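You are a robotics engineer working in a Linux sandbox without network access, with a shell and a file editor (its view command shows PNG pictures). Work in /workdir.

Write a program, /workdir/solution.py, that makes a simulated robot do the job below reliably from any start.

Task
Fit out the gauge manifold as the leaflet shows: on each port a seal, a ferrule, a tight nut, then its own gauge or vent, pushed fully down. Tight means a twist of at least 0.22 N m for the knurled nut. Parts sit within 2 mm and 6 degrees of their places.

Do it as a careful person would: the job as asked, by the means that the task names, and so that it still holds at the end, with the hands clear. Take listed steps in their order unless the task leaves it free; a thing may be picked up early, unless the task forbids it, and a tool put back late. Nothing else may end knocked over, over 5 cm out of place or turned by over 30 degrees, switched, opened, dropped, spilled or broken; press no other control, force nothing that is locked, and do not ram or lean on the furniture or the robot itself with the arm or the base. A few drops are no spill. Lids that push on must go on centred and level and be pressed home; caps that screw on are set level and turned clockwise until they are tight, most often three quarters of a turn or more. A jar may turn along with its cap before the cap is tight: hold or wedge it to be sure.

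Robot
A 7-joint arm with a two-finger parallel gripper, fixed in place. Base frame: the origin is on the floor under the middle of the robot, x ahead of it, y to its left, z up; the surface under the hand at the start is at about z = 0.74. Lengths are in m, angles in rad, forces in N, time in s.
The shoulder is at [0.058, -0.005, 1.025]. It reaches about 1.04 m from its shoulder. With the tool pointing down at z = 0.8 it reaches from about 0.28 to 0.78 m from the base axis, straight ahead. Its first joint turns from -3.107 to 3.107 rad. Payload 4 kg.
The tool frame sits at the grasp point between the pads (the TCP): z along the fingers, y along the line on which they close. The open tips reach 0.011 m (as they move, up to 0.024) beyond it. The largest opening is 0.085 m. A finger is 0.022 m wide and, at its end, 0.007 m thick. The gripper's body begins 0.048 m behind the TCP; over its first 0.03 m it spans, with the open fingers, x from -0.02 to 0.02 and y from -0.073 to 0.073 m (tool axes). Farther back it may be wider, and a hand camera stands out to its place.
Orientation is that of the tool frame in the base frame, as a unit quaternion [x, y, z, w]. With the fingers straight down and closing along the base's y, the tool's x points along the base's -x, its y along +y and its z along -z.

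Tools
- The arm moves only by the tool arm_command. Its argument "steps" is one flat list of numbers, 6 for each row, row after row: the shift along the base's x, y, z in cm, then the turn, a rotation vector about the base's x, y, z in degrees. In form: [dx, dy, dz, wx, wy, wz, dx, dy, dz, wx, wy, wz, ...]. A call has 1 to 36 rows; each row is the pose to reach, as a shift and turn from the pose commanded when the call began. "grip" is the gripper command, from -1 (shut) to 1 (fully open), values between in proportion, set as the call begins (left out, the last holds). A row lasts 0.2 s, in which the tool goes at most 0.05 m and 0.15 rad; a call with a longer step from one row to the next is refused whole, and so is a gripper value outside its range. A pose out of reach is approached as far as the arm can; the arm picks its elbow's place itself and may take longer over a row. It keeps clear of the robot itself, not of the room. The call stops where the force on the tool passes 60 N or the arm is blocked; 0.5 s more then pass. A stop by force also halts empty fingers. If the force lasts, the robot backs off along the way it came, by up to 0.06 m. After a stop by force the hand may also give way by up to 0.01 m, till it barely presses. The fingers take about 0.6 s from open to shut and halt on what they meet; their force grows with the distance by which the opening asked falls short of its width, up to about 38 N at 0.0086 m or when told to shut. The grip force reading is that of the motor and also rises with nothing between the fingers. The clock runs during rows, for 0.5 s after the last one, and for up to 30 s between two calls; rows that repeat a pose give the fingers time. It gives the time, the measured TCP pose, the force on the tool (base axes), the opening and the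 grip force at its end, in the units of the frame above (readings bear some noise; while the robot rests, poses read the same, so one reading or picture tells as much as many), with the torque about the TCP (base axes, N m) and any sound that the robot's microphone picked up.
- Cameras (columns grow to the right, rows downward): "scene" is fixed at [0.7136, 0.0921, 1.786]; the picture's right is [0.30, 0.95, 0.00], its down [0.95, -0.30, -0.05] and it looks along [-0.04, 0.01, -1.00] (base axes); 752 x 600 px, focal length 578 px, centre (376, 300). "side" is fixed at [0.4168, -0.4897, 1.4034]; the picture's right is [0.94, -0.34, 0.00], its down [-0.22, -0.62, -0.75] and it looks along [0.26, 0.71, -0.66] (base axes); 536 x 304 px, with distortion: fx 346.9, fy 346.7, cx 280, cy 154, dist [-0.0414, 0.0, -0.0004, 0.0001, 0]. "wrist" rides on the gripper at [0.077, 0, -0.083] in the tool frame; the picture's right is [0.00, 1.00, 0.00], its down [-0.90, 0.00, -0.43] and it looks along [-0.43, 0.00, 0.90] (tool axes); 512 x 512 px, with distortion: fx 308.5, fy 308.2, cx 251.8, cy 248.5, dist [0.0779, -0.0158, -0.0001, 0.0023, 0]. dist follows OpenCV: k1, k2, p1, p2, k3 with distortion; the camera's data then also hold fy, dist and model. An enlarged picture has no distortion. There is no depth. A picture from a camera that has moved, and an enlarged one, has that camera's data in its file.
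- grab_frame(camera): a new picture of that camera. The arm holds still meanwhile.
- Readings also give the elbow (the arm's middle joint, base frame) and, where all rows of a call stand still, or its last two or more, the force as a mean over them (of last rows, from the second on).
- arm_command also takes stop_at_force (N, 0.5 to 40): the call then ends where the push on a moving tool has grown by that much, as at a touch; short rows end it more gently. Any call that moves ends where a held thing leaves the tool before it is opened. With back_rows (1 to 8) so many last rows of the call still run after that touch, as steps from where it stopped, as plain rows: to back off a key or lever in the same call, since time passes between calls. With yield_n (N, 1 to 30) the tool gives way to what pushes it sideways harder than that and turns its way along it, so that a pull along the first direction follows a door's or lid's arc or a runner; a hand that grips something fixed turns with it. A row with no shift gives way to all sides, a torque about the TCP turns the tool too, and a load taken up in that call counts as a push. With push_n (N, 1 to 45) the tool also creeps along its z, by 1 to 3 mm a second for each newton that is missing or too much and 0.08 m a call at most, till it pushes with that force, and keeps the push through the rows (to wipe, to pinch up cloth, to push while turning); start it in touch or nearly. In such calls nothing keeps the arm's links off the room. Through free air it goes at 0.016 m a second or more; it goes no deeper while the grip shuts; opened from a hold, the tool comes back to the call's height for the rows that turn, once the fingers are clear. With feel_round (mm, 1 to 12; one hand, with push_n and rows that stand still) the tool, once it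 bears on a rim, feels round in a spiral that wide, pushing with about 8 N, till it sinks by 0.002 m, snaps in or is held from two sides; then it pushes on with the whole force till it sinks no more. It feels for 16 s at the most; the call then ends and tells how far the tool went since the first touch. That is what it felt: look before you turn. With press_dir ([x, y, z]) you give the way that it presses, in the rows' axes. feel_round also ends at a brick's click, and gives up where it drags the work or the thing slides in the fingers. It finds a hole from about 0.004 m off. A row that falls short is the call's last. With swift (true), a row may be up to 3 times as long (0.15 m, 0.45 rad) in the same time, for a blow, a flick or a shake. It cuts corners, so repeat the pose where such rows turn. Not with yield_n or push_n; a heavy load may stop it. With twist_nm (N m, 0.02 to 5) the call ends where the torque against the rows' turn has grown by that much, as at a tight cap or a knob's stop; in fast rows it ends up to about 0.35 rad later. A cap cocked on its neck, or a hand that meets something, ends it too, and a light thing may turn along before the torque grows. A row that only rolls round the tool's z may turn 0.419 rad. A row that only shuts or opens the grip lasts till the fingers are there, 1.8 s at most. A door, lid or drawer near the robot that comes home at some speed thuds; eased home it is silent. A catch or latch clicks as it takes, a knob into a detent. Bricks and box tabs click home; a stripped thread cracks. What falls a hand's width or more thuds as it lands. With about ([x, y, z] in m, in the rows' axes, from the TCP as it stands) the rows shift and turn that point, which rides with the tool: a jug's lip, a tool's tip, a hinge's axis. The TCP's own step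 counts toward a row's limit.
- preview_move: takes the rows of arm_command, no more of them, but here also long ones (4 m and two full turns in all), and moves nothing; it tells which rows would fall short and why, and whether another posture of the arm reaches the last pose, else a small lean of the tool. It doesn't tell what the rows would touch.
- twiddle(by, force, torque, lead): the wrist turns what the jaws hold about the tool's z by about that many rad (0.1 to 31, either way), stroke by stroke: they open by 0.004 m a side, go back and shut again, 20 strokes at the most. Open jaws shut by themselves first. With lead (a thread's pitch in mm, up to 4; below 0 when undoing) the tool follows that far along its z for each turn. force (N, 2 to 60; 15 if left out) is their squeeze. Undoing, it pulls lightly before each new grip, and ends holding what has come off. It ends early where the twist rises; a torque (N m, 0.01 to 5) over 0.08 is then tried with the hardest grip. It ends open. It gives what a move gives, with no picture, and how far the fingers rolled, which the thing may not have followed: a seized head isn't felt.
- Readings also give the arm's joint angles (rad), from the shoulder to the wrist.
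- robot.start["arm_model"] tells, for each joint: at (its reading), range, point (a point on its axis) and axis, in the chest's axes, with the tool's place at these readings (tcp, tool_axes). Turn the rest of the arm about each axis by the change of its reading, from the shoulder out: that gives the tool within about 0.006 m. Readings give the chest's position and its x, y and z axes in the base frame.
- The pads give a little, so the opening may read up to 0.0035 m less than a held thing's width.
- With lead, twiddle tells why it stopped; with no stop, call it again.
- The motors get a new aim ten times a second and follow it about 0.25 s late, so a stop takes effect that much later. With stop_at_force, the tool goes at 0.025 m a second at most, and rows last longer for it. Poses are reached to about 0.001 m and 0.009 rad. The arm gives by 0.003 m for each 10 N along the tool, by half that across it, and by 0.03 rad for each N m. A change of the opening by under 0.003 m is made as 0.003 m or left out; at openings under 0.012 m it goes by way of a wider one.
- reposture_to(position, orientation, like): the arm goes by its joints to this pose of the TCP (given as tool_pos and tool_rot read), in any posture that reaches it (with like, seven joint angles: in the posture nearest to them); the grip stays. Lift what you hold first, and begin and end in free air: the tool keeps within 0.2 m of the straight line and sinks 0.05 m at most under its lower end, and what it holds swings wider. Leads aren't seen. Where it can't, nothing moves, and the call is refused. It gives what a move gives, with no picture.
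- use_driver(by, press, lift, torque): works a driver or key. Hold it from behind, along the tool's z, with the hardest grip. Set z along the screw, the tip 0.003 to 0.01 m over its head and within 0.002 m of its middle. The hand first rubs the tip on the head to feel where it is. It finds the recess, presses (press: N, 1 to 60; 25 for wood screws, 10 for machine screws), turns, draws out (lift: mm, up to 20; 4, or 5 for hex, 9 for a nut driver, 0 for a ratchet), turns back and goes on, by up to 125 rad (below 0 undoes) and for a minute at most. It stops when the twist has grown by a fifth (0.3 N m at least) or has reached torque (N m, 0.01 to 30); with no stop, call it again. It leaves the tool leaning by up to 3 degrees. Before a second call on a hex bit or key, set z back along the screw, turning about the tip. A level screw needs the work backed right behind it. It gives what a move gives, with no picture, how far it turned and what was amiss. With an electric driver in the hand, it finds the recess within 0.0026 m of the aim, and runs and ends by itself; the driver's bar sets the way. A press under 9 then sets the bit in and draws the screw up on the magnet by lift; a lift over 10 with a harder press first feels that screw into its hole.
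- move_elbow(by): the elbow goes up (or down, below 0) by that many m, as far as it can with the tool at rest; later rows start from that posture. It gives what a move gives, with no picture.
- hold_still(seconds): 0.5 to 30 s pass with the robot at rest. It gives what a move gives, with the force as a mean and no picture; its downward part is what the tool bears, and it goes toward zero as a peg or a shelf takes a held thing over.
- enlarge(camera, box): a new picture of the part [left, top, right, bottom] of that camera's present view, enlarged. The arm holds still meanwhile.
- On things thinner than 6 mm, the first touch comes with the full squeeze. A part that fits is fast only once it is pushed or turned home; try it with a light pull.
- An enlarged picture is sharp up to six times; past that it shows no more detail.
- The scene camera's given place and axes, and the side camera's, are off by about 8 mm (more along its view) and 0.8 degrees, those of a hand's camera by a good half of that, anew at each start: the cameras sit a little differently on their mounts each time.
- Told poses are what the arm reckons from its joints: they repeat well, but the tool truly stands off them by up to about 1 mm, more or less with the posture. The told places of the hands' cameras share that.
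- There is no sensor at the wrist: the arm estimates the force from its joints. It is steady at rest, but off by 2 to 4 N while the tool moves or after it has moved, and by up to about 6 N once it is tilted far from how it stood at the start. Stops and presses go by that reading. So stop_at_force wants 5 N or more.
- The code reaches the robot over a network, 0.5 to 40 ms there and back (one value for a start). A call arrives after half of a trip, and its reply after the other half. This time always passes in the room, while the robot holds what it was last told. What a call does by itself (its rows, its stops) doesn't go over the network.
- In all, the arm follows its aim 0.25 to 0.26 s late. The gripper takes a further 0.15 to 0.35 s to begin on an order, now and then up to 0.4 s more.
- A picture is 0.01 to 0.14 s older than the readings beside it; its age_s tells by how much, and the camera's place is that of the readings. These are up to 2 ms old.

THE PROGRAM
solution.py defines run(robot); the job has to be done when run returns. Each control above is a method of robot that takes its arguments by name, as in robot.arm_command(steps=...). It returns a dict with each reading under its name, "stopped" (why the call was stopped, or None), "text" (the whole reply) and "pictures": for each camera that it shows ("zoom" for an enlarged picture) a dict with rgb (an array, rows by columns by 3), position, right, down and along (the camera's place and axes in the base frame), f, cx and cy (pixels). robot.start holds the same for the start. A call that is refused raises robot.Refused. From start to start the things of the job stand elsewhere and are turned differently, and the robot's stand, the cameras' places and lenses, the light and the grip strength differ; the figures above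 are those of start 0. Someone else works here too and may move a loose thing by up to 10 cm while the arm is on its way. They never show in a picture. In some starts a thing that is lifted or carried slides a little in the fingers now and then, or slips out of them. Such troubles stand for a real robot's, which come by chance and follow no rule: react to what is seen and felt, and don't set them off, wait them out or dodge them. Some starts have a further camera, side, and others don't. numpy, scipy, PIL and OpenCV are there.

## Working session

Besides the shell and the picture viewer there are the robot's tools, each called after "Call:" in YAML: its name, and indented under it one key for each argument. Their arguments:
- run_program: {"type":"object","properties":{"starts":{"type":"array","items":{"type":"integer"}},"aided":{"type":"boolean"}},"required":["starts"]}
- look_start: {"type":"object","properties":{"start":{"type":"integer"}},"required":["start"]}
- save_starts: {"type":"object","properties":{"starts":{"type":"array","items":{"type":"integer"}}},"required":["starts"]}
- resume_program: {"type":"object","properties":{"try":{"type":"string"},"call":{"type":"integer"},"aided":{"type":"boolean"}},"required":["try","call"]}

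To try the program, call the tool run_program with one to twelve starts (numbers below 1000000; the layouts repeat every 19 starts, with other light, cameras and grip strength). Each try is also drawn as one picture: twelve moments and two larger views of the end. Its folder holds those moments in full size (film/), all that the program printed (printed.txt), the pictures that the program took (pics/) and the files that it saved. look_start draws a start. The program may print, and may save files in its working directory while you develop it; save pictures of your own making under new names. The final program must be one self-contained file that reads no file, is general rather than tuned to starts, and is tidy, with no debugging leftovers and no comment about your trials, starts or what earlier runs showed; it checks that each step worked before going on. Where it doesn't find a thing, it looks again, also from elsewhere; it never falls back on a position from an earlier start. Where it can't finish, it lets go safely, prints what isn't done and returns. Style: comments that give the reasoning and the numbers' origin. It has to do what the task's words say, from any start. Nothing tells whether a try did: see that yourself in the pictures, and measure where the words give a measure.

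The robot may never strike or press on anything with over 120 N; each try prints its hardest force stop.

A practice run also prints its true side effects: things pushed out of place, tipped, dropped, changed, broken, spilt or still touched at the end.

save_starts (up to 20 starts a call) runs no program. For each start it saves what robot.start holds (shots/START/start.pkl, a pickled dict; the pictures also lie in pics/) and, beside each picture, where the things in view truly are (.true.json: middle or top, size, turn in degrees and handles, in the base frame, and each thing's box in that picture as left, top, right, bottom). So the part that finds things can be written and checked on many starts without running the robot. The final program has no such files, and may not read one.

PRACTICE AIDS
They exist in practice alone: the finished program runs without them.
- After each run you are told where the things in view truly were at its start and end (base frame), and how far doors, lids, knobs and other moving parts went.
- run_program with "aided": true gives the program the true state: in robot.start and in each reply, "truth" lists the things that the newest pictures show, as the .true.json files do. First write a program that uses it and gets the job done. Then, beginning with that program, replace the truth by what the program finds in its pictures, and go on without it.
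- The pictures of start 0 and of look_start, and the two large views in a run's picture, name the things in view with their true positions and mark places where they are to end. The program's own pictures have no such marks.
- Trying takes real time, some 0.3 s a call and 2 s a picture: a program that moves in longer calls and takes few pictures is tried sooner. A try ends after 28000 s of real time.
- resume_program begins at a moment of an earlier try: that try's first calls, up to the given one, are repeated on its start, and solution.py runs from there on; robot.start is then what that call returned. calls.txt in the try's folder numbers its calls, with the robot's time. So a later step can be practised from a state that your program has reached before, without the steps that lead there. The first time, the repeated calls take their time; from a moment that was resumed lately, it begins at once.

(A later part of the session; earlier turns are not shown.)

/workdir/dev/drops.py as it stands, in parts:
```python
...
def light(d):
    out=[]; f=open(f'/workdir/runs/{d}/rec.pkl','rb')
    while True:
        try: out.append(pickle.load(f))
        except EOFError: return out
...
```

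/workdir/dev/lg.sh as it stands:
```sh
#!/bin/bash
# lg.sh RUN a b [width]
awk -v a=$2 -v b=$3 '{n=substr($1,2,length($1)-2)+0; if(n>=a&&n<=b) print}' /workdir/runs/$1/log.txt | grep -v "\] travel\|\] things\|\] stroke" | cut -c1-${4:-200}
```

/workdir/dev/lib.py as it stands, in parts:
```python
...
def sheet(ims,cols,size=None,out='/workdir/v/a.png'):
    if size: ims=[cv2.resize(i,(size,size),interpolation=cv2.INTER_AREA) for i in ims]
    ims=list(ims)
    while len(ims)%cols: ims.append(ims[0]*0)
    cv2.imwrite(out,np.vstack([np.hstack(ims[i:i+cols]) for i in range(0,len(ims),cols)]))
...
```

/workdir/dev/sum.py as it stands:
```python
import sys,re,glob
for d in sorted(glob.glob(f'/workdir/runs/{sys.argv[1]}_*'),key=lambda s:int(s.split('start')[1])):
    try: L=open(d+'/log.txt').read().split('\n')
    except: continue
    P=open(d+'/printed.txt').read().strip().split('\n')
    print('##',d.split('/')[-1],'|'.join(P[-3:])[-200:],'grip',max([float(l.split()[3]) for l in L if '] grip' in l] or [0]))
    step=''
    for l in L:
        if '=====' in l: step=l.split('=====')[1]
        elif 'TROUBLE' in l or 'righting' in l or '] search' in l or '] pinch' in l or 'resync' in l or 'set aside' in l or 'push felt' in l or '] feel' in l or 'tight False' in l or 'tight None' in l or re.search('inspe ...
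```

```bash
cd /workdir; python3 dev/sum.py 038 2>&1 | cut -c1-260 | head -90; python3 dev/drops.py 038 | cut -c1-220
```

```text
## 038_start57 solution.py:40: RuntimeWarning: invalid value encountered in divide|  return v / np.linalg.norm(v, axis=-1, keepdims=True)|calls 506 wall 1092 grip 38.4
    [27] search [] []
    vent fitting 0 [472] feel [ 0.1267  0.9033 -0.9435] None
## 038_start58 calls 598 wall 1233 grip 42.8
    [27] search [] []
    seal 1 [54] TROUBLE the fingers missed the seal
    seal 1 [64] TROUBLE the fingers missed the seal
    seal 1 [74] TROUBLE the fingers missed the seal
    seal 1 [84] TROUBLE the fingers missed the seal
    seal 1 [94] TROUBLE the fingers missed the seal
    seal 1 [100] TROUBLE there is no seal where one seemed to be
    seal 1 [112] TROUBLE the fingers missed the seal
    seal 1 [122] TROUBLE the fingers missed the seal
    seal 1 [128] TROUBLE there is no seal where one seemed to be
    seal 1 [132] inspect seal None
    seal 1 [139] search [] []
    seal 1 [143] TROUBLE the seal does not lie as it seemed to
    seal 1 [148] righting seal [ 0.5534 -0.1713  0.7459] steep False flip False rise 0 [-0.0035 -0.0061  0.    ] tilt -20
    seal 1 [148] righting seal [ 0.5534 -0.1713  0.7459] steep False flip False rise 0 [-0.0035 -0.0061  0.    ] tilt 20 
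    seal 1 [148] righting seal [ 0.5534 -0.1713  0.7459] steep False flip False rise 2 [-0. -0.  0.] tilt 0 0 seat [0.385
    seal 1 [148] righting seal [ 0.5534 -0.1713  0.7459] steep False flip False rise 2 [-0. -0.  0.] tilt 0 0 seat [0.405
    seal 1 [148] righting seal [ 0.5534 -0.1713  0.7459] steep False flip False rise 2 [-0.0035 -0.0061  0.    ] tilt 0 0
    seal 1 [148] righting seal [ 0.5534 -0.1713  0.7459] steep False flip False rise 2 [-0.0035 -0.0061  0.    ] tilt 0 0
    seal 1 [148] righting seal [ 0.5534 -0.1713  0.7459] steep False flip False rise 4 [-0. -0.  0.] tilt 0 0 seat [0.385
    seal 1 [148] righting seal [ 0.5534 -0.1713  0.7459] steep False flip False rise 4 [-0. -0.  0.] tilt 0 0 seat [0.405
    seal 1 [148] righting seal [ 0.5534 -0.1713  0.7459] steep False flip False rise 4 [-0.0035 -0.0061  0.    ] tilt 0 0
    seal 1 [148] righting seal [ 0.5534 -0.1713  0.7459] steep False flip False rise 4 [-0.0035 -0.0061  0.    ] tilt 0 0
    seal 1 [148] righting seal [ 0.5534 -0.1713  0.7459] steep False flip False rise 6 [-0. -0.  0.] tilt 0 0 seat [0.385
    seal 1 [148] righting seal [ 0.5534 -0.1713  0.7459] steep False flip False rise 6 [-0. -0.  0.] tilt 0 0 seat [0.405
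    seal 1 [152] pinch 0.0127 43.6 [-0.1 -0.2  6.3]
    seal 2 [182] TROUBLE the seal does not lie as it seemed to
    seal 2 [187] righting seal [ 0.6373 -0.147   0.7459] steep False flip False rise 2 [-0.  0.  0.] tilt -40 0 seat [0.3
    seal 2 [187] righting seal [ 0.6373 -0.147   0.7459] steep False flip False rise 2 [-0.  0.  0.] tilt -40 0 seat [0.4
    seal 2 [187] righting seal [ 0.6373 -0.147   0.7459] steep False flip False rise 2 [-0.0061  0.0035  0.    ] tilt -40
    seal 2 [187] righting seal [ 0.6373 -0.147   0.7459] steep False flip False rise 2 [-0.0061  0.0035  0.    ] tilt -40
    seal 2 [187] righting seal [ 0.6373 -0.147   0.7459] steep False flip False rise 4 [-0.  0.  0.] tilt -20 0 seat [0.3
    seal 2 [187] righting seal [ 0.6373 -0.147   0.7459] steep False flip False rise 4 [-0.  0.  0.] tilt -20 0 seat [0.4
    seal 2 [187] righting seal [ 0.6373 -0.147   0.7459] steep False flip False rise 4 [-0.0061  0.0035  0.    ] tilt -10
    seal 2 [187] righting seal [ 0.6373 -0.147   0.7459] steep False flip False rise 4 [-0.0061  0.0035  0.    ] tilt -10
    seal 2 [187] righting seal [ 0.6373 -0.147   0.7459] steep False flip False rise 6 [-0.  0.  0.] tilt -20 0 seat [0.3
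    seal 2 [187] righting seal [ 0.6373 -0.147   0.7459] steep False flip False rise 6 [-0.  0.  0.] tilt -20 0 seat [0.4
    seal 2 [191] pinch 0.0123 43.2 [-2.8 -1.5  6.2]
    ferrule 1 [255] TROUBLE the ferrule does not lie as it seemed to
## 038_start59 solution.py:40: RuntimeWarning: invalid value encountered in divide|  return v / np.linalg.norm(v, axis=-1, keepdims=True)|calls 469 wall 1002 grip 40.6
    [27] search [] []
    cold cathode gauge 1 [431] set aside cold cathode gauge [0.8085 0.6308 0.7948] [0.4351 0.3893 0.7398] False
## 038_start60 calls 452 wall 991 grip 30.0
    [27] search [] []
## 038_start62 calls 495 wall 1084 grip 29.6
    [35] search [] []
    seal 1 [71] righting seal [0.6355 0.2239 0.816 ] steep True flip False rise 2 [0. 0. 0.] tilt 0 0 seat [0.4763 0.0599
    seal 1 [71] righting seal [0.6355 0.2239 0.816 ] steep True flip False rise 2 [0. 0. 0.] tilt 0 0 seat [0.4357 0.4199
    seal 1 [71] righting seal [0.6355 0.2239 0.816 ] steep True flip False rise 2 [0.007 0.    0.   ] tilt 0 0 seat [0.47
    seal 1 [71] righting seal [0.6355 0.2239 0.816 ] steep True flip False rise 2 [0.007 0.    0.   ] tilt 0 0 seat [0.43
    seal 1 [71] righting seal [0.6355 0.2239 0.816 ] steep True flip False rise 4 [0. 0. 0.] tilt 0 0 seat [0.4763 0.0599
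    seal 1 [71] righting seal [0.6355 0.2239 0.816 ] steep True flip False rise 4 [0. 0. 0.] tilt 0 0 seat [0.4357 0.4199
    seal 1 [71] righting seal [0.6355 0.2239 0.816 ] steep True flip False rise 4 [0.007 0.    0.   ] tilt 0 0 seat [0.47
    seal 1 [71] righting seal [0.6355 0.2239 0.816 ] steep True flip False rise 4 [0.007 0.    0.   ] tilt 0 0 seat [0.43
    seal 1 [71] righting seal [0.6355 0.2239 0.816 ] steep True flip False rise 6 [0. 0. 0.] tilt 0 0 seat [0.4763 0.0599
    seal 1 [71] righting seal [0.6355 0.2239 0.816 ] steep True flip False rise 6 [0. 0. 0.] tilt 0 0 seat [0.4357 0.4199
    seal 1 [75] pinch 0.0024 24.7 [3.3 1.7 6.8]
## 038_start63 solution.py:40: RuntimeWarning: invalid value encountered in divide|  return v / np.linalg.norm(v, axis=-1, keepdims=True)|calls 457 wall 977 grip 31.5
    [27] search [] []
## 038_start64 calls 484 wall 1066 grip 33.8
    [27] search [] []
    ferrule 3 [163] set aside thermal gauge [0.6858 0.3835 0.794 ] [0.4551 0.4195 0.74  ] False
## 038_start65 calls 506 wall 1069 grip 38.7
    [43] search [] []
    seal 3 [113] righting seal [ 0.6492 -0.1765  0.8159] steep True flip False rise 2 [0. 0. 0.] tilt 0 0 seat [ 0.3502 -
    seal 3 [113] righting seal [ 0.6492 -0.1765  0.8159] steep True flip False rise 2 [0. 0. 0.] tilt 0 0 seat [ 0.6183 -
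    seal 3 [113] righting seal [ 0.6492 -0.1765  0.8159] steep True flip False rise 2 [0.007 0.    0.   ] tilt 0 0 seat [
    seal 3 [113] righting seal [ 0.6492 -0.1765  0.8159] steep True flip False rise 2 [0.007 0.    0.   ] tilt 0 0 seat [
    seal 3 [113] righting seal [ 0.6492 -0.1765  0.8159] steep True flip False rise 4 [0. 0. 0.] tilt 0 0 seat [ 0.3502 -
    seal 3 [113] righting seal [ 0.6492 -0.1765  0.8159] steep True flip False rise 4 [0. 0. 0.] tilt 0 0 seat [ 0.6183 -
    seal 3 [113] righting seal [ 0.6492 -0.1765  0.8159] steep True flip False rise 4 [0.007 0.    0.   ] tilt 0 0 seat [
    seal 3 [113] righting seal [ 0.6492 -0.1765  0.8159] steep True flip False rise 4 [0.007 0.    0.   ] tilt 0 0 seat [
    seal 3 [113] righting seal [ 0.6492 -0.1765  0.8159] steep True flip False rise 6 [0. 0. 0.] tilt 0 0 seat [ 0.3502 -
    seal 3 [113] righting seal [ 0.6492 -0.1765  0.8159] steep True flip False rise 6 [0. 0. 0.] tilt 0 0 seat [ 0.6183 -
    seal 3 [117] pinch 0.0025 33.2 [-3.7  0.9  9.8]
    thermal gauge 3 [464] push felt [0.8829 0.0223 0.1752] stopped in row 2: it sank and bears again, or is held from two sides; t
## 038_start66 solution.py:40: RuntimeWarning: invalid value encountered in divide|  return v / np.linalg.norm(v, axis=-1, keepdims=True)|calls 453 wall 964 grip 36.3
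    [27] search [] []
## 038_start69 Not done on port 4 from the end cap: seal, ferrule, nut, tightening, thermal gauge|calls 703 wall 1306 grip 22.2
    [43] search [] []
    seal 1 [79] righting seal [0.5836 0.2238 0.816 ] steep True flip False rise 2 [0. 0. 0.] tilt 0 0 seat [0.4046 0.2594
    seal 1 [79] righting seal [0.5836 0.2238 0.816 ] steep True flip False rise 2 [0. 0. 0.] tilt 0 0 seat [0.4846 0.2793
    seal 1 [79] righting seal [0.5836 0.2238 0.816 ] steep True flip False rise 2 [0.007 0.    0.   ] tilt 0 0 seat [0.40
    seal 1 [79] righting seal [0.5836 0.2238 0.816 ] steep True flip False rise 2 [0.007 0.    0.   ] tilt 0 0 seat [0.48
    seal 1 [79] righting seal [0.5836 0.2238 0.816 ] steep True flip False rise 4 [0. 0. 0.] tilt 0 0 seat [0.4046 0.2594
    seal 1 [79] righting seal [0.5836 0.2238 0.816 ] steep True flip False rise 4 [0. 0. 0.] tilt 0 0 seat [0.4846 0.2793
038_start69 215 seal t 0.8 calls 1 from [ 0.678 -0.104  0.78 ] to [ 0.677 -0.104  0.784] w 0.0099 14.3 -> 0.0117 stopped in row 2:
       215 [([0.736, -0.088, 0.757], 0), ([0.679, -0.109, 0.762], 134), ([0.685, -0.106, 0.759], 46)]
       216 [([0.736, -0.088, 0.757], 0), ([0.407, 0.253, 0.868], 134), ([0.413, 0.256, 0.864], 47)]
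       218 [([0.736, -0.088, 0.757], 0), ([0.409, 0.255, 0.767], 134), ([0.416, 0.258, 0.763], 49)]
       219 [([0.736, -0.088, 0.757], 0), ([0.41, 0.256, 0.751], 134), ([0.412, 0.27, 0.742], 0)]
       220 [([0.736, -0.088, 0.757], 0), ([0.41, 0.255, 0.751], 134), ([0.412, 0.27, 0.742], 0)]
       221 [([0.736, -0.088, 0.757], 0), ([0.415, 0.243, 0.752], 134), ([0.412, 0.27, 0.742], 0)]
       222 [([0.736, -0.088, 0.757], 0), ([0.414, 0.244, 0.87], 134), ([0.412, 0.27, 0.742], 0)]
       223 [([0.736, -0.088, 0.757], 0), ([0.409, 0.239, 0.956], 126), ([0.412, 0.27, 0.742], 0)]
038_start69 631 cold t 2.6 calls 1 from [0.449 0.429 0.772] to [0.422 0.443 0.898] w 0.0495 21.7 -> 0.0392 stopped in row 10
       631 [([0.436, 0.46, 0.773], 103)]
       632 [([0.44, 0.464, 0.765], 90)]
038_start75 465 vent t 1.4 calls 1 from [0.485 0.368 0.837] to [0.486 0.37  0.893] w 0.0336 32.4 -> 0.0229 stopped in row 6:
       465 [([0.487, 0.372, 0.786], 0)]
```

```bash
cd /workdir; python3 dev/sum.py 038 2>&1 | grep -v righting | cut -c1-200 | sed -n '/start69/,$p'; dev/lg.sh 038_start58 28 100 200 | grep -v travel
```

```text
## 038_start69 Not done on port 4 from the end cap: seal, ferrule, nut, tightening, thermal gauge|calls 703 wall 1306 grip 22.2
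    [43] search [] []
    seal 1 [83] pinch 0.0084 22 [ 2.2 -0.9  4.5]
    seal 1 [94] inspect seal None
    seal 1 [145] search ['seal'] []
    seal 1 [162] inspect seal None
    seal 1 [164] inspect seal None
    seal 1 [208] search ['seal'] []
    seal 1 [215] TROUBLE stopped in row 2: the held thing left the tool; the commanded pose is now the measured one
    seal 1 [226] TROUBLE there is no seal where one seemed to be
    seal 1 [230] inspect seal None
    seal 1 [235] TROUBLE the fingers met something on the way to the seal
    seal 1 [240] inspect seal None
    seal 1 [246] pinch 0.0103 21.6 [ 1.3 -1.4  3.8]
    seal 1 [257] inspect seal None
    seal 2 [276] inspect seal None
    seal 3 [297] inspect seal None
    seal 3 [343] search ['seal'] []
    seal 3 [343] TROUBLE no loose seal is to be seen
    seal 3 [347] inspect seal None
    seal 3 [395] search ['seal'] []
    seal 3 [395] TROUBLE no loose seal is to be seen
    cold cathode gauge 1 [631] TROUBLE stopped in row 10: the held thing left the tool; the commanded pose is now the measured one
    cold cathode gauge 1 [634] set aside thermal gauge [0.3969 0.5244 0.76  ] [0.4046 0.2794 0.74  ] False
    vent fitting 0 [668] set aside vent fitting [0.3429 0.6224 0.7534] [ 0.4994 -0.0018  0.7485] True
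## 038_start71 Not done on port 2 from the end cap: cold cathode gauge|calls 509 wall 1112 grip 22.1
    [27] search [] []
    ferrule 3 [150] TROUBLE the ferrule does not lie as it seemed to
    vent fitting 0 [463] push felt [ 1.2844 -0.7797  0.5873] stopped in row 2: it sank and bears again, or is held from two sides
    cold cathode gauge 1 [484] TROUBLE there is no room to take the cold cathode gauge
    cold cathode gauge 1 [486] TROUBLE there is no room to take the cold cathode gauge
    cold cathode gauge 1 [488] TROUBLE there is no room to take the cold cathode gauge
    cold cathode gauge 1 [490] TROUBLE there is no room to take the cold cathode gauge
    cold cathode gauge 1 [492] TROUBLE there is no room to take the cold cathode gauge
    cold cathode gauge 1 [494] TROUBLE there is no room to take the cold cathode gauge
    cold cathode gauge 1 [496] TROUBLE there is no room to take the cold cathode gauge
    cold cathode gauge 1 [498] TROUBLE there is no room to take the cold cathode gauge
    cold cathode gauge 1 [500] TROUBLE there is no room to take the cold cathode gauge
    cold cathode gauge 1 [502] TROUBLE there is no room to take the cold cathode gauge
    cold cathode gauge 1 [504] TROUBLE there is no room to take the cold cathode gauge
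    cold cathode gauge 1 [506] TROUBLE there is no room to take the cold cathode gauge
## 038_start75 calls 549 wall 1172 grip 32.7
    [33] search [] []
    seal 3 [90] TROUBLE the fingers missed the seal
    seal 3 [102] TROUBLE the fingers missed the seal
    seal 3 [113] TROUBLE the fingers missed the fallen seal
    seal 3 [118] inspect seal None
    seal 3 [124] search [] []
    seal 3 [130] TROUBLE the fingers missed the seal
    seal 3 [140] pinch 0.0128 33.3 [-0.2  0.1  6.5]
    ferrule 3 [234] set aside vent fitting [0.7215 0.1362 0.7863] [0.485  0.3697 0.7403] False
    vent fitting 0 [465] TROUBLE stopped in row 6: the held thing left the tool; the commanded pose is now the measured one
[29] plan seal [ 0.6302 -0.0406  0.7571] tilt 0 higher 0 room 9.768 21.77 cost 0.1575
[31] measure seal [ 0.6287 -0.0407  0.7551] [-1.4844 -0.125   0.    ] 2.715 
[32] descend [ 0.5065 -0.3109 -0.2327] [ 0.7 -0.4  1.8] 
[33] grip 0.0127 31.7 [0.5 0.1 1.3]
[36] hold seal w 0.0127 [0.42 0.55 0.  ] 4.005 | [0.4  0.55 0.  ] pitch 1.172 4.432 tilt -0.01835 TRUE [ 1.3 -0.9  0.3] tilt 1
[37] port 0 port [-0.0375  0.1625  0.    ] 4.034
[39] descend [-0.2414 -0.2545  1.4011] [0.2 1.  4.9] 
[44] seal 1 0
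[44] inspect seal [0. 0. 0.]
[44] ===== seal 1
[44] plan seal [ 0.5964 -0.0893  0.7571] tilt 0 higher 0 room 9.768 21.77 cost 0.2701
[46] plan seal [ 0.6409 -0.1207  0.7571] tilt 0 higher 0 room 9.768 21.77 cost 0.8847
[48] plan seal [ 0.5934 -0.1069  0.7571] tilt 0 higher 0 room 9.768 21.77 cost 0.2122
[50] plan seal [ 0.5897 -0.1107  0.7571] tilt 0 higher 0 room 9.768 21.77 cost 0.1553
[52] measure seal [ 0.5918 -0.1129  0.7551] [ 2.1719 -2.2344  0.    ] 1.16 
[53] descend [ 0.5503 -0.1765  1.0673] [ 0.8 -1.2  4.8] 
[54] grip 0.0032 0.1 [ 0.7 -0.4  6.3]
[54] TROUBLE the fingers missed the seal
[58] plan seal [ 0.5834 -0.1164  0.7571] tilt 0 higher 0 room 9.768 21.77 cost 0.1835
[60] plan seal [ 0.5859 -0.1177  0.7571] tilt 0 higher 0 room 9.768 21.77 cost 0.153
[62] measure seal [ 0.5877 -0.1198  0.7551] [ 1.7344 -2.1406  0.    ] 1.133 
[63] descend [0.3378 0.3297 1.3673] [ 0.  -0.3  4.8] 
[64] grip 0.0047 0 [0.4 0.  5.2]
[64] TROUBLE the fingers missed the seal
[68] plan seal [ 0.5788 -0.1247  0.7571] tilt 0 higher 0 room 9.768 21.77 cost 0.1832
[70] plan seal [ 0.5813 -0.1259  0.7571] tilt 0 higher 0 room 9.768 21.77 cost 0.1529
[72] measure seal [ 0.5839 -0.1282  0.7551] [ 2.6094 -2.25    0.    ] 1.135 
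[73] descend [-0.1122 -0.0109  1.3673] [-0.9  0.5  5.1] 
[74] grip 0.0032 0.1 [-1.  -0.9  6.2]
[74] TROUBLE the fingers missed the seal
[78] plan seal [ 0.5743 -0.1333  0.7571] tilt 0 higher 0 room 9.768 21.77 cost 0.1827
[80] plan seal [ 0.5743 -0.1333  0.7571] tilt 0 higher 0 room 9.768 21.77 cost 0.1519
[82] measure seal [ 0.5789 -0.1373  0.7551] [ 4.5937 -4.      0.    ] 1.101 
[83] descend [-0.3966  0.6141  1.1673] [-0.5 -0.3  5.7] 
[84] grip 0.0032 0 [-0.2  0.2  6.1]
[84] TROUBLE the fingers missed the seal
[88] plan seal [ 0.5702 -0.1411  0.7571] tilt 0 higher 0 room 9.768 21.77 cost 0.1821
[90] plan seal [ 0.5727 -0.1436  0.7571] tilt 0 higher 0 room 9.768 21.77 cost 0.1521
[92] measure seal [ 0.575  -0.1456  0.7551] [ 2.3125 -2.0625  0.    ] 1.112 
[93] descend [-0.1903 -0.0734  1.1673] [-0.8 -0.5  5.8] 
[94] grip 0.0044 0 [-0.5  0.8  6.1]
[94] TROUBLE the fingers missed the seal
[100] strays seal [(array([ 0.5723, -0.1564,  0.7459]), -105, np.True_)]
[100] TROUBLE there is no seal where one seemed to be
```

```bash
cd /workdir; cat dev/t16.py; grep -h -A8 "measure seal" runs/038_start6[259]/log.txt | grep -v travel | cut -c1-230 | head -70
```

```text
import sys,glob,re
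import numpy as np
for d in sorted(glob.glob('runs/03[0-9]_*')+glob.glob('runs/02[6-9]_*')):
    try: L=open(d+'/log.txt').read().split('\n')
    except: continue
    out=[]; tilt=None; mx=max([float(l.split()[3]) for l in L if '] grip' in l] or [0])
    for i,l in enumerate(L):
        if '] plan seal' in l: tilt=l.split('tilt')[1].split()[0]; 
        if '] measure seal' in l:
            z=float(re.findall(r'[-\d.]+',l.split('[')[2])[2]); sc=float(l.split(']')[-1].split()[0])
            g=[x for x in L[i+1:i+3] if '] grip' in x]
            if g and sc>1.5:
                nxt=[x for x in L[i+3:i+8] if 'travel' not in x][:3]
                bad=any('TROUBLE' in x and 'test drop' not in x for x in nxt)
                dz=float(re.findall(r'[-\d.e]+',L[i+1].split('[')[2])[2])
                out.append('%s%s t%s %.1f/%s dz%.1f'%('**' if bad else '','R' if z>0.75 else 'M',tilt,float(g[0].split()[2])*1000,g[0].split()[3],dz))
    print(d[5:],mx,' | '.join(out))
[39] measure seal [0.6064 0.0111 0.755 ] [-0.1094 -0.1719  0.    ] 3.027 
[40] descend [ 0.1611 -0.252   0.3028] [1.4 0.  1.6] 
[41] grip 0.0132 23.5 [1.4 0.2 3.8]
[44] hold seal w 0.0132 [0.28 0.19 0.  ] 3.769 | [0.22 0.15 0.  ] pitch 1.172 3.985 tilt -0.0895 TRUE [0.6 0.5 0.6] tilt 0
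[45] port 0 port [-0.475  0.1    0.   ] 4.42
[47] descend [0.0062 0.1497 0.7993] [ 0.5 -0.4  4.7] 
[52] seal 1 0
--
[56] measure seal [ 0.6848 -0.0202  0.755 ] [-0.5    -0.1719  0.    ] 2.981 
[57] descend [-0.1983 -0.102  -0.5972] [1.4 0.1 3. ] 
[58] grip 0.0132 22.6 [1.4 0.1 3.1]
[61] hold seal w 0.0132 [ 0.15  0.15 -0.  ] 4.585 | [0.08 0.15 0.  ] pitch 1.172 5.092 tilt 0.1123 TRUE [ 0.9  0.6 -0. ] tilt 1
[62] port 1 port [-0.4   0.05  0.  ] 4.438
[64] descend [ 0.0139 -0.0897  2.2   ] [1.4 0.3 4.7] 
[69] seal 0.5417 0.2708
--
[91] measure seal [ 0.6301 -0.0436  0.755 ] [-0.2188  0.2187  0.    ] 2.896 
[92] descend [0.1205 0.2574 0.1028] [0.8 1.  0.8] 
[93] grip 0.0132 24.6 [1.  0.8 1.1]
[96] hold seal w 0.0132 [0.29 0.25 0.  ] 4.528 | [0.24 0.26 0.  ] pitch 1.25 5.09 tilt 0.0227 []
[97] port 1 port [-0.1875  0.0625  0.    ] 4.568
[99] descend [0.0491 0.5903 1.5002] [-0.7 -1.2  3.9] 
[104] seal 1 0
--
[108] measure seal [0.4781 0.0425 0.74  ] [-1.0312 -0.8125  0.    ] 2.302 
[109] descend [-0.0125 -0.1324  1.4028] [ 0.2 -1.7  5.4] 
[110] grip 0.0132 22.7 [-0.4  0.5  6.8]
[113] hold seal w 0.0132 [ 0.2  0.  -0. ] 3.022 | [0.2 0.3 0. ] pitch 3.125 3.29 tilt 0 TRUE [ 0.3  0.1 -0.5] tilt 179
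[114] port 2 port [-0.4     0.0625  0.    ] 4.362
[116] descend [-0.1915 -0.0785 -0.5001] [0.9 0.1 2.9] 
[121] seal 1 0
--
[125] measure seal [0.6618 0.0352 0.755 ] [0.2188 0.2344 0.    ] 2.899 
[126] descend [-0.467  -0.0083  1.4028] [-0.1  0.2  3.5] 
[127] grip 0.0132 24.3 [-1.5  0.4  7.3]
[130] hold seal w 0.0132 [-0.59 -0.03  0.  ] 4.327 | [-0.67 -0.03  0.  ] pitch 1.641 5.178 tilt -0.01308 TRUE [-0.2  0.5 -0. ] tilt 0
[131] port 3 port [-0.0625  0.125   0.    ] 4.433
[133] descend [ 0.1093 -0.304  -0.0025] [-0.1 -1.1  3.2] 
[138] seal 1 0
--
[47] measure seal [ 0.3445 -0.433   0.7551] [-0.1875  0.9531  0.    ] 2.73 
[48] descend [-0.1886  0.2871  0.0186] [-0.6  1.5  1.6] 
[49] grip 0.0127 29.3 [-0.7  1.6  1.8]
[52] hold seal w 0.0127 [-0.06 -0.24  0.  ] 4.272 | [-0.12 -0.24  0.  ] pitch 1.562 5.115 tilt -0.0368 TRUE [-0.4 -0.6  0. ] tilt 0
[53] port 0 port [-0.0875  0.4     0.    ] 4.727
[55] descend [ 0.0826 -0.4104  1.1999] [0.4 0.9 2.9] 
[60] seal 1 0
--
[64] measure seal [ 0.361  -0.4904  0.7551] [-0.0312  0.8906  0.    ] 2.572 
[65] descend [ 0.0801  0.6246 -0.4814] [ 0.  -0.1  1.9] 
[66] grip 0.0127 34.9 [1.  0.4 0.4]
[69] hold seal w 0.0127 [ 0.06 -0.01  0.  ] 4.76 | [0.02 0.   0.  ] pitch 1.094 5.172 tilt 0.2034 TRUE [-1.2 -0.1  0.2] tilt 0
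[70] port 1 port [0.0375 0.05   0.    ] 4.94
[72] descend [-0.1507 -0.3895  0.9999] [1.3 0.2 3.8] 
[77] seal 1 0
--
[81] measure seal [ 0.2871 -0.4488  0.7551] [-0.1875  1.3125  0.    ] 2.877 
[82] descend [-0.0136 -0.1473  0.3186] [0.4 1.1 0.5] 
[83] grip 0.0127 33.6 [0.6 1.5 2.5]
[86] hold seal w 0.0127 [-0.11 -0.26 -0.  ] 4.95 | [-0.17 -0.26  0.  ] pitch 1.328 5.679 tilt -0.106 TRUE [-1.  -0.4  0.1] tilt 0
[87] port 2 port [0.3    0.3125 0.    ] 4.677
[89] descend [ 0.5257 -0.2067  0.5   ] [ 1.  -0.4  0.3] 
[94] seal 1 0
--
[98] measure seal [ 0.3037 -0.5067  0.7551] [0.125  0.8438 0.    ] 2.708 
[99] descend [-0.0761 -0.1785 -0.3814] [ 0.6  0.4 -0.2] 
[100] grip 0.0127 33.4 [0.5 0.4 0.1]
[103] hold seal w 0.0127 [ 0.38 -0.22  0.  ] 4.156 | [ 0.33 -0.24  0.  ] pitch 0.9375 4.409 tilt 0.03412 TRUE [-0.7 -0.2  0.2] tilt 3
[104] port 3 port [ 0.1625 -0.0625  0.    ] 4.758
[106] descend [0.0018 0.168  1.2   ] [1.1 1.2 3.7] 
```

```bash
cd /workdir; python3 - <<'E'
import sys; sys.path.insert(0,'dev')
from lib import *
from drops import light
R=light('038_start58')
last=None
for i in range(28,150):
    T=[(t['name'][:6],t['centre'],t.get('tilt'),t.get('yaw')) for t in R[i][2].get('truth') or [] if 'seal' in t['name']]
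    if T and i in (30,45,47,49,50,52,56,62,72,82,92,100,143): print(i,R[i][0],T)
ims=[]
for n in (45,47,49,50,52,62,82,100):
    f=glob.glob(f'runs/038_start58/p{n:04d}*')
    if f: ims.append(cv2.imread(f[0]))
print(len(ims)); sheet(ims,3,400)
E
```

```text
30 arm_command [('rubber', [0.644, -0.122, 0.757], 0, -124.0), ('rubber', [0.678, -0.073, 0.757], 0, -124.0), ('rubber', [0.595, -0.089, 0.757], 0, -124.0), ('rubber', [0.629, -0.039, 0.757], 0, -124.0)]
45 arm_command [('rubber', [0.641, -0.119, 0.757], 0, -123.0), ('rubber', [0.668, -0.077, 0.755], 34, -134.0), ('rubber', [0.586, -0.107, 0.748], 180, -107.0), ('rubber', [0.585, 0.14, 0.811], 0, -83.0)]
47 arm_command [('rubber', [0.641, -0.119, 0.757], 0, -123.0), ('rubber', [0.668, -0.077, 0.755], 34, -134.0), ('rubber', [0.586, -0.107, 0.748], 180, -107.0), ('rubber', [0.585, 0.14, 0.811], 0, -83.0)]
49 arm_command [('rubber', [0.641, -0.119, 0.757], 0, -123.0), ('rubber', [0.668, -0.077, 0.755], 34, -134.0), ('rubber', [0.586, -0.107, 0.748], 180, -107.0), ('rubber', [0.585, 0.14, 0.811], 0, -83.0)]
50 enlarge [('rubber', [0.641, -0.119, 0.757], 0, -123.0), ('rubber', [0.668, -0.077, 0.755], 34, -134.0), ('rubber', [0.586, -0.107, 0.748], 180, -107.0), ('rubber', [0.585, 0.14, 0.811], 0, -83.0)]
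52 enlarge [('rubber', [0.641, -0.119, 0.757], 0, -123.0), ('rubber', [0.668, -0.077, 0.755], 34, -134.0), ('rubber', [0.586, -0.107, 0.748], 180, -107.0), ('rubber', [0.585, 0.14, 0.811], 0, -83.0)]
56 arm_command [('rubber', [0.637, -0.127, 0.757], 0, -123.0), ('rubber', [0.663, -0.085, 0.754], 33, -134.0), ('rubber', [0.581, -0.115, 0.748], 180, -107.0), ('rubber', [0.585, 0.14, 0.811], 0, -83.0)]
62 enlarge [('rubber', [0.637, -0.127, 0.757], 0, -123.0), ('rubber', [0.663, -0.085, 0.754], 33, -134.0), ('rubber', [0.581, -0.115, 0.748], 180, -107.0), ('rubber', [0.585, 0.14, 0.811], 0, -83.0)]
72 enlarge [('rubber', [0.633, -0.135, 0.757], 0, -123.0), ('rubber', [0.659, -0.094, 0.754], 31, -134.0), ('rubber', [0.577, -0.123, 0.748], 180, -107.0), ('rubber', [0.585, 0.14, 0.811], 0, -83.0)]
82 enlarge [('rubber', [0.628, -0.144, 0.757], 0, -124.0), ('rubber', [0.655, -0.104, 0.754], 30, -135.0), ('rubber', [0.573, -0.132, 0.748], 180, -107.0), ('rubber', [0.585, 0.14, 0.811], 0, -83.0)]
92 enlarge [('rubber', [0.624, -0.153, 0.757], 0, -124.0), ('rubber', [0.65, -0.113, 0.754], 29, -135.0), ('rubber', [0.569, -0.14, 0.748], 180, -107.0), ('rubber', [0.585, 0.14, 0.811], 0, -83.0)]
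100 enlarge [('rubber', [0.617, -0.165, 0.757], 0, -124.0), ('rubber', [0.644, -0.126, 0.754], 28, -136.0), ('rubber', [0.562, -0.152, 0.748], 180, -108.0), ('rubber', [0.585, 0.14, 0.811], 0, -83.0)]
143 enlarge [('rubber', [0.608, -0.182, 0.757], 0, -125.0), ('rubber', [0.634, -0.144, 0.753], 27, -136.0), ('rubber', [0.553, -0.169, 0.748], 180, -108.0), ('rubber', [0.585, 0.14, 0.811], 0, -83.0)]
5
```

View /workdir/v/a.png

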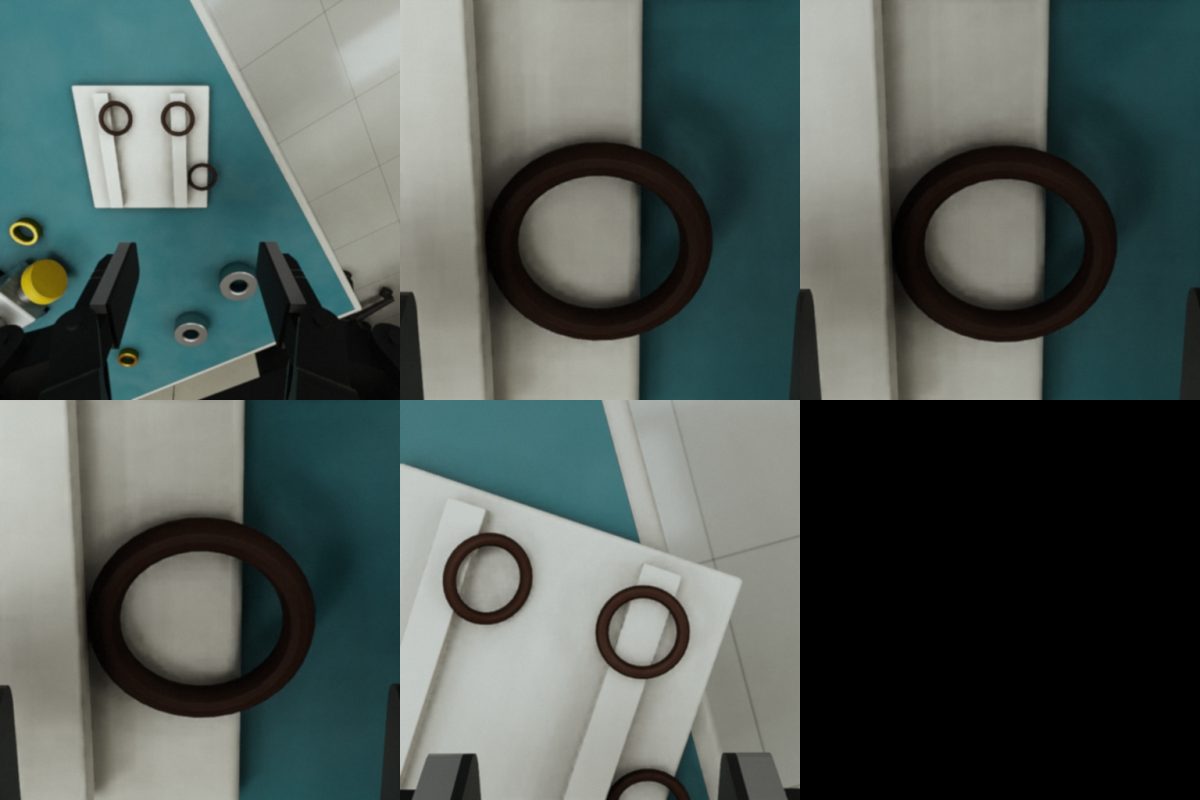

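```bash
cd /workdir; python3 - <<'E'
import sys; sys.path.insert(0,'dev')
from lib import *
from drops import light
for run,a,b in (('038_start58',31,39),('038_start75',50,92)):
  R=light(run); last=None
  for i in range(a,b):
    o=R[i][2]
    T=[(t['centre'],t.get('tilt')) for t in o.get('truth') or [] if 'seal' in t['name'] and t['centre'][2]<0.79]
    if T!=last and T: print(i,R[i][0],o.get('tool_pos'),o.get('width'),o.get('gripper_force'),o.get('sound'),T); last=T
    if 'thud' in o.get('text','') or 'sound' in o.get('text',''): print(i,o['text'][:300])
E
dev/lg.sh 038_start75 60 145 200 | grep -v "travel\|righting"
```

```text
31 enlarge None None None None [([0.644, -0.122, 0.757], 0), ([0.678, -0.073, 0.757], 0), ([0.595, -0.089, 0.757], 0), ([0.629, -0.039, 0.757], 0)]
33 arm_command [0.6293, -0.0409, 0.7773] 0.0127 31.7 None [([0.645, -0.123, 0.757], 0), ([0.678, -0.073, 0.757], 0), ([0.595, -0.089, 0.757], 0), ([0.628, -0.04, 0.757], 0)]
34 arm_command [0.6304, -0.0406, 0.8892] 0.0127 31.0 None [([0.641, -0.119, 0.757], 0), ([0.668, -0.077, 0.755], 34), ([0.586, -0.107, 0.748], 180)]
50 enlarge None None None None [([0.701, -0.187, 0.757], 0), ([0.713, -0.129, 0.757], 0), ([0.654, -0.117, 0.757], 0)]
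56 arm_command [0.7005, -0.1876, 0.7773] 0.0132 27.7 None [([0.701, -0.188, 0.757], 2), ([0.713, -0.129, 0.757], 0), ([0.654, -0.117, 0.757], 0)]
57 arm_command [0.7006, -0.1883, 0.8897] 0.0132 27.8 None [([0.713, -0.129, 0.757], 0), ([0.654, -0.117, 0.757], 0)]
74 arm_command [0.7136, -0.1296, 0.8887] 0.0132 27.8 None [([0.654, -0.117, 0.757], 0)]
90 arm_command [0.6553, -0.1182, 0.7835] 0.0008 26.0 None [([0.66, -0.106, 0.762], 25)]
91 arm_command [0.6551, -0.1185, 0.7831] 0.0359 0.1 None [([0.66, -0.101, 0.752], 25)]
[60] port 1 port [-0.0875  0.1625  0.    ] 4.367
[62] descend [0.172  0.3175 1.1005] [-0.1  0.6  1.8] 
[67] seal 1 0
[67] inspect seal [0. 0. 0.]
[67] ===== seal 2
[67] plan seal [ 0.7135 -0.1308  0.7573] tilt 0 higher 0 room 9.256 8.433 cost 0.5201
[69] plan seal [ 0.7135 -0.1295  0.7573] tilt 0 higher 0 room 8.645 8.433 cost 0.5134
[71] measure seal [ 0.7126 -0.1291  0.7553] [-0.9531  0.4062  0.    ] 2.383 
[72] descend [-0.1647 -0.2917 -0.6836] [-0.6  0.1  0.1] 
[73] grip 0.0132 27.9 [-0.3  0.5  0.3]
[76] hold seal w 0.0128 [-0.06  0.54 -0.  ] 2.708 | [0.08 0.59 0.  ] pitch 2.266 3.791 tilt 0.1769 TRUE [-0.8  0.2 -1.1] tilt 0
[77] port 2 port [-0.425  -0.1875  0.    ] 4.214
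[79] descend [0.3905 0.325  1.9194] [-2.1 -0.2  1.7] 
[84] seal 1 0
[84] inspect seal [0. 0. 0.]
[84] ===== seal 3
[84] plan seal [ 0.656  -0.1183  0.7573] tilt 0 higher 0 room 9.768 21.77 cost 0.9408
[86] plan seal [ 0.6535 -0.1183  0.7573] tilt 0 higher 0 room 9.768 21.77 cost 0.8414
[88] measure seal [ 0.6521 -0.1179  0.7553] [-1.4063  0.3906  0.    ] 2.906 
[89] descend [ 0.3884 -0.4261 -0.7836] [0.3 0.2 0.4] 
[90] grip 0.0008 26 [ 2.  -0.1  7.5]
[90] TROUBLE the fingers missed the seal
[92] off [-1.8179  0.1646 -2.4836]
[94] plan seal [ 0.6598 -0.1008  0.7573] tilt 0 higher 0 room 9.768 21.77 cost 0.9985
[96] plan seal [ 0.6598 -0.1008  0.7573] tilt 0 higher 0 room 9.768 21.77 cost 0.9264
[96] hidden
[98] measure seal [ 0.6592 -0.1001  0.7553] [-0.5625  0.6562  0.    ] 2.717 
[101] descend [0.5946 0.2083 0.7164] [0.3 0.1 2.8] 
[102] grip 0.0021 27.8 [ 0.3 -0.5  4.3]
[102] TROUBLE the fingers missed the seal
[108] strays seal [(array([ 0.6677, -0.0989,  0.746 ]), 170, np.False_)]
[111] descend [ 0.6256 -0.2974 10.1813] [0.1 1.3 1.7] stopped in row 8: the force on the tool changed by as much as was asked; the commanded pose now lies on the row's line, as far along as the tool g
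[113] TROUBLE the fingers missed the fallen seal
[118] seal 0 0
[118] inspect seal None
[121] strays seal [(array([0.7083, 0.2008, 0.7685]), -89, np.True_)]
[122] strays seal []
[124] search [] []
[124] plan seal [ 0.6668 -0.1006  0.7573] tilt 0 higher 0 room 9.768 21.77 cost 1.091
[126] plan seal [ 0.6668 -0.1006  0.7573] tilt 0 higher 0 room 9.768 21.77 cost 1.014
[128] measure seal [ 0.6683 -0.1039  0.7553] [ 1.5781 -3.2187  0.    ] 1.09 
[129] descend [0.754  0.4583 0.7164] [0.  0.2 2. ] 
[130] grip 0.0036 0.1 [-0.1 -0.3  4.3]
[130] TROUBLE the fingers missed the seal
[136] strays seal [(array([ 0.6564, -0.1004,  0.746 ]), -145, np.False_)]
[139] descend [0.1356 0.086  1.184 ] [ 0.4 -0.3  3.1] 
[140] pinch 0.0128 33.3 [-0.2  0.1  6.5]
[144] descend [-0.0806 -0.3439 -0.5836] [-0.1  1.2  0.2] 
```

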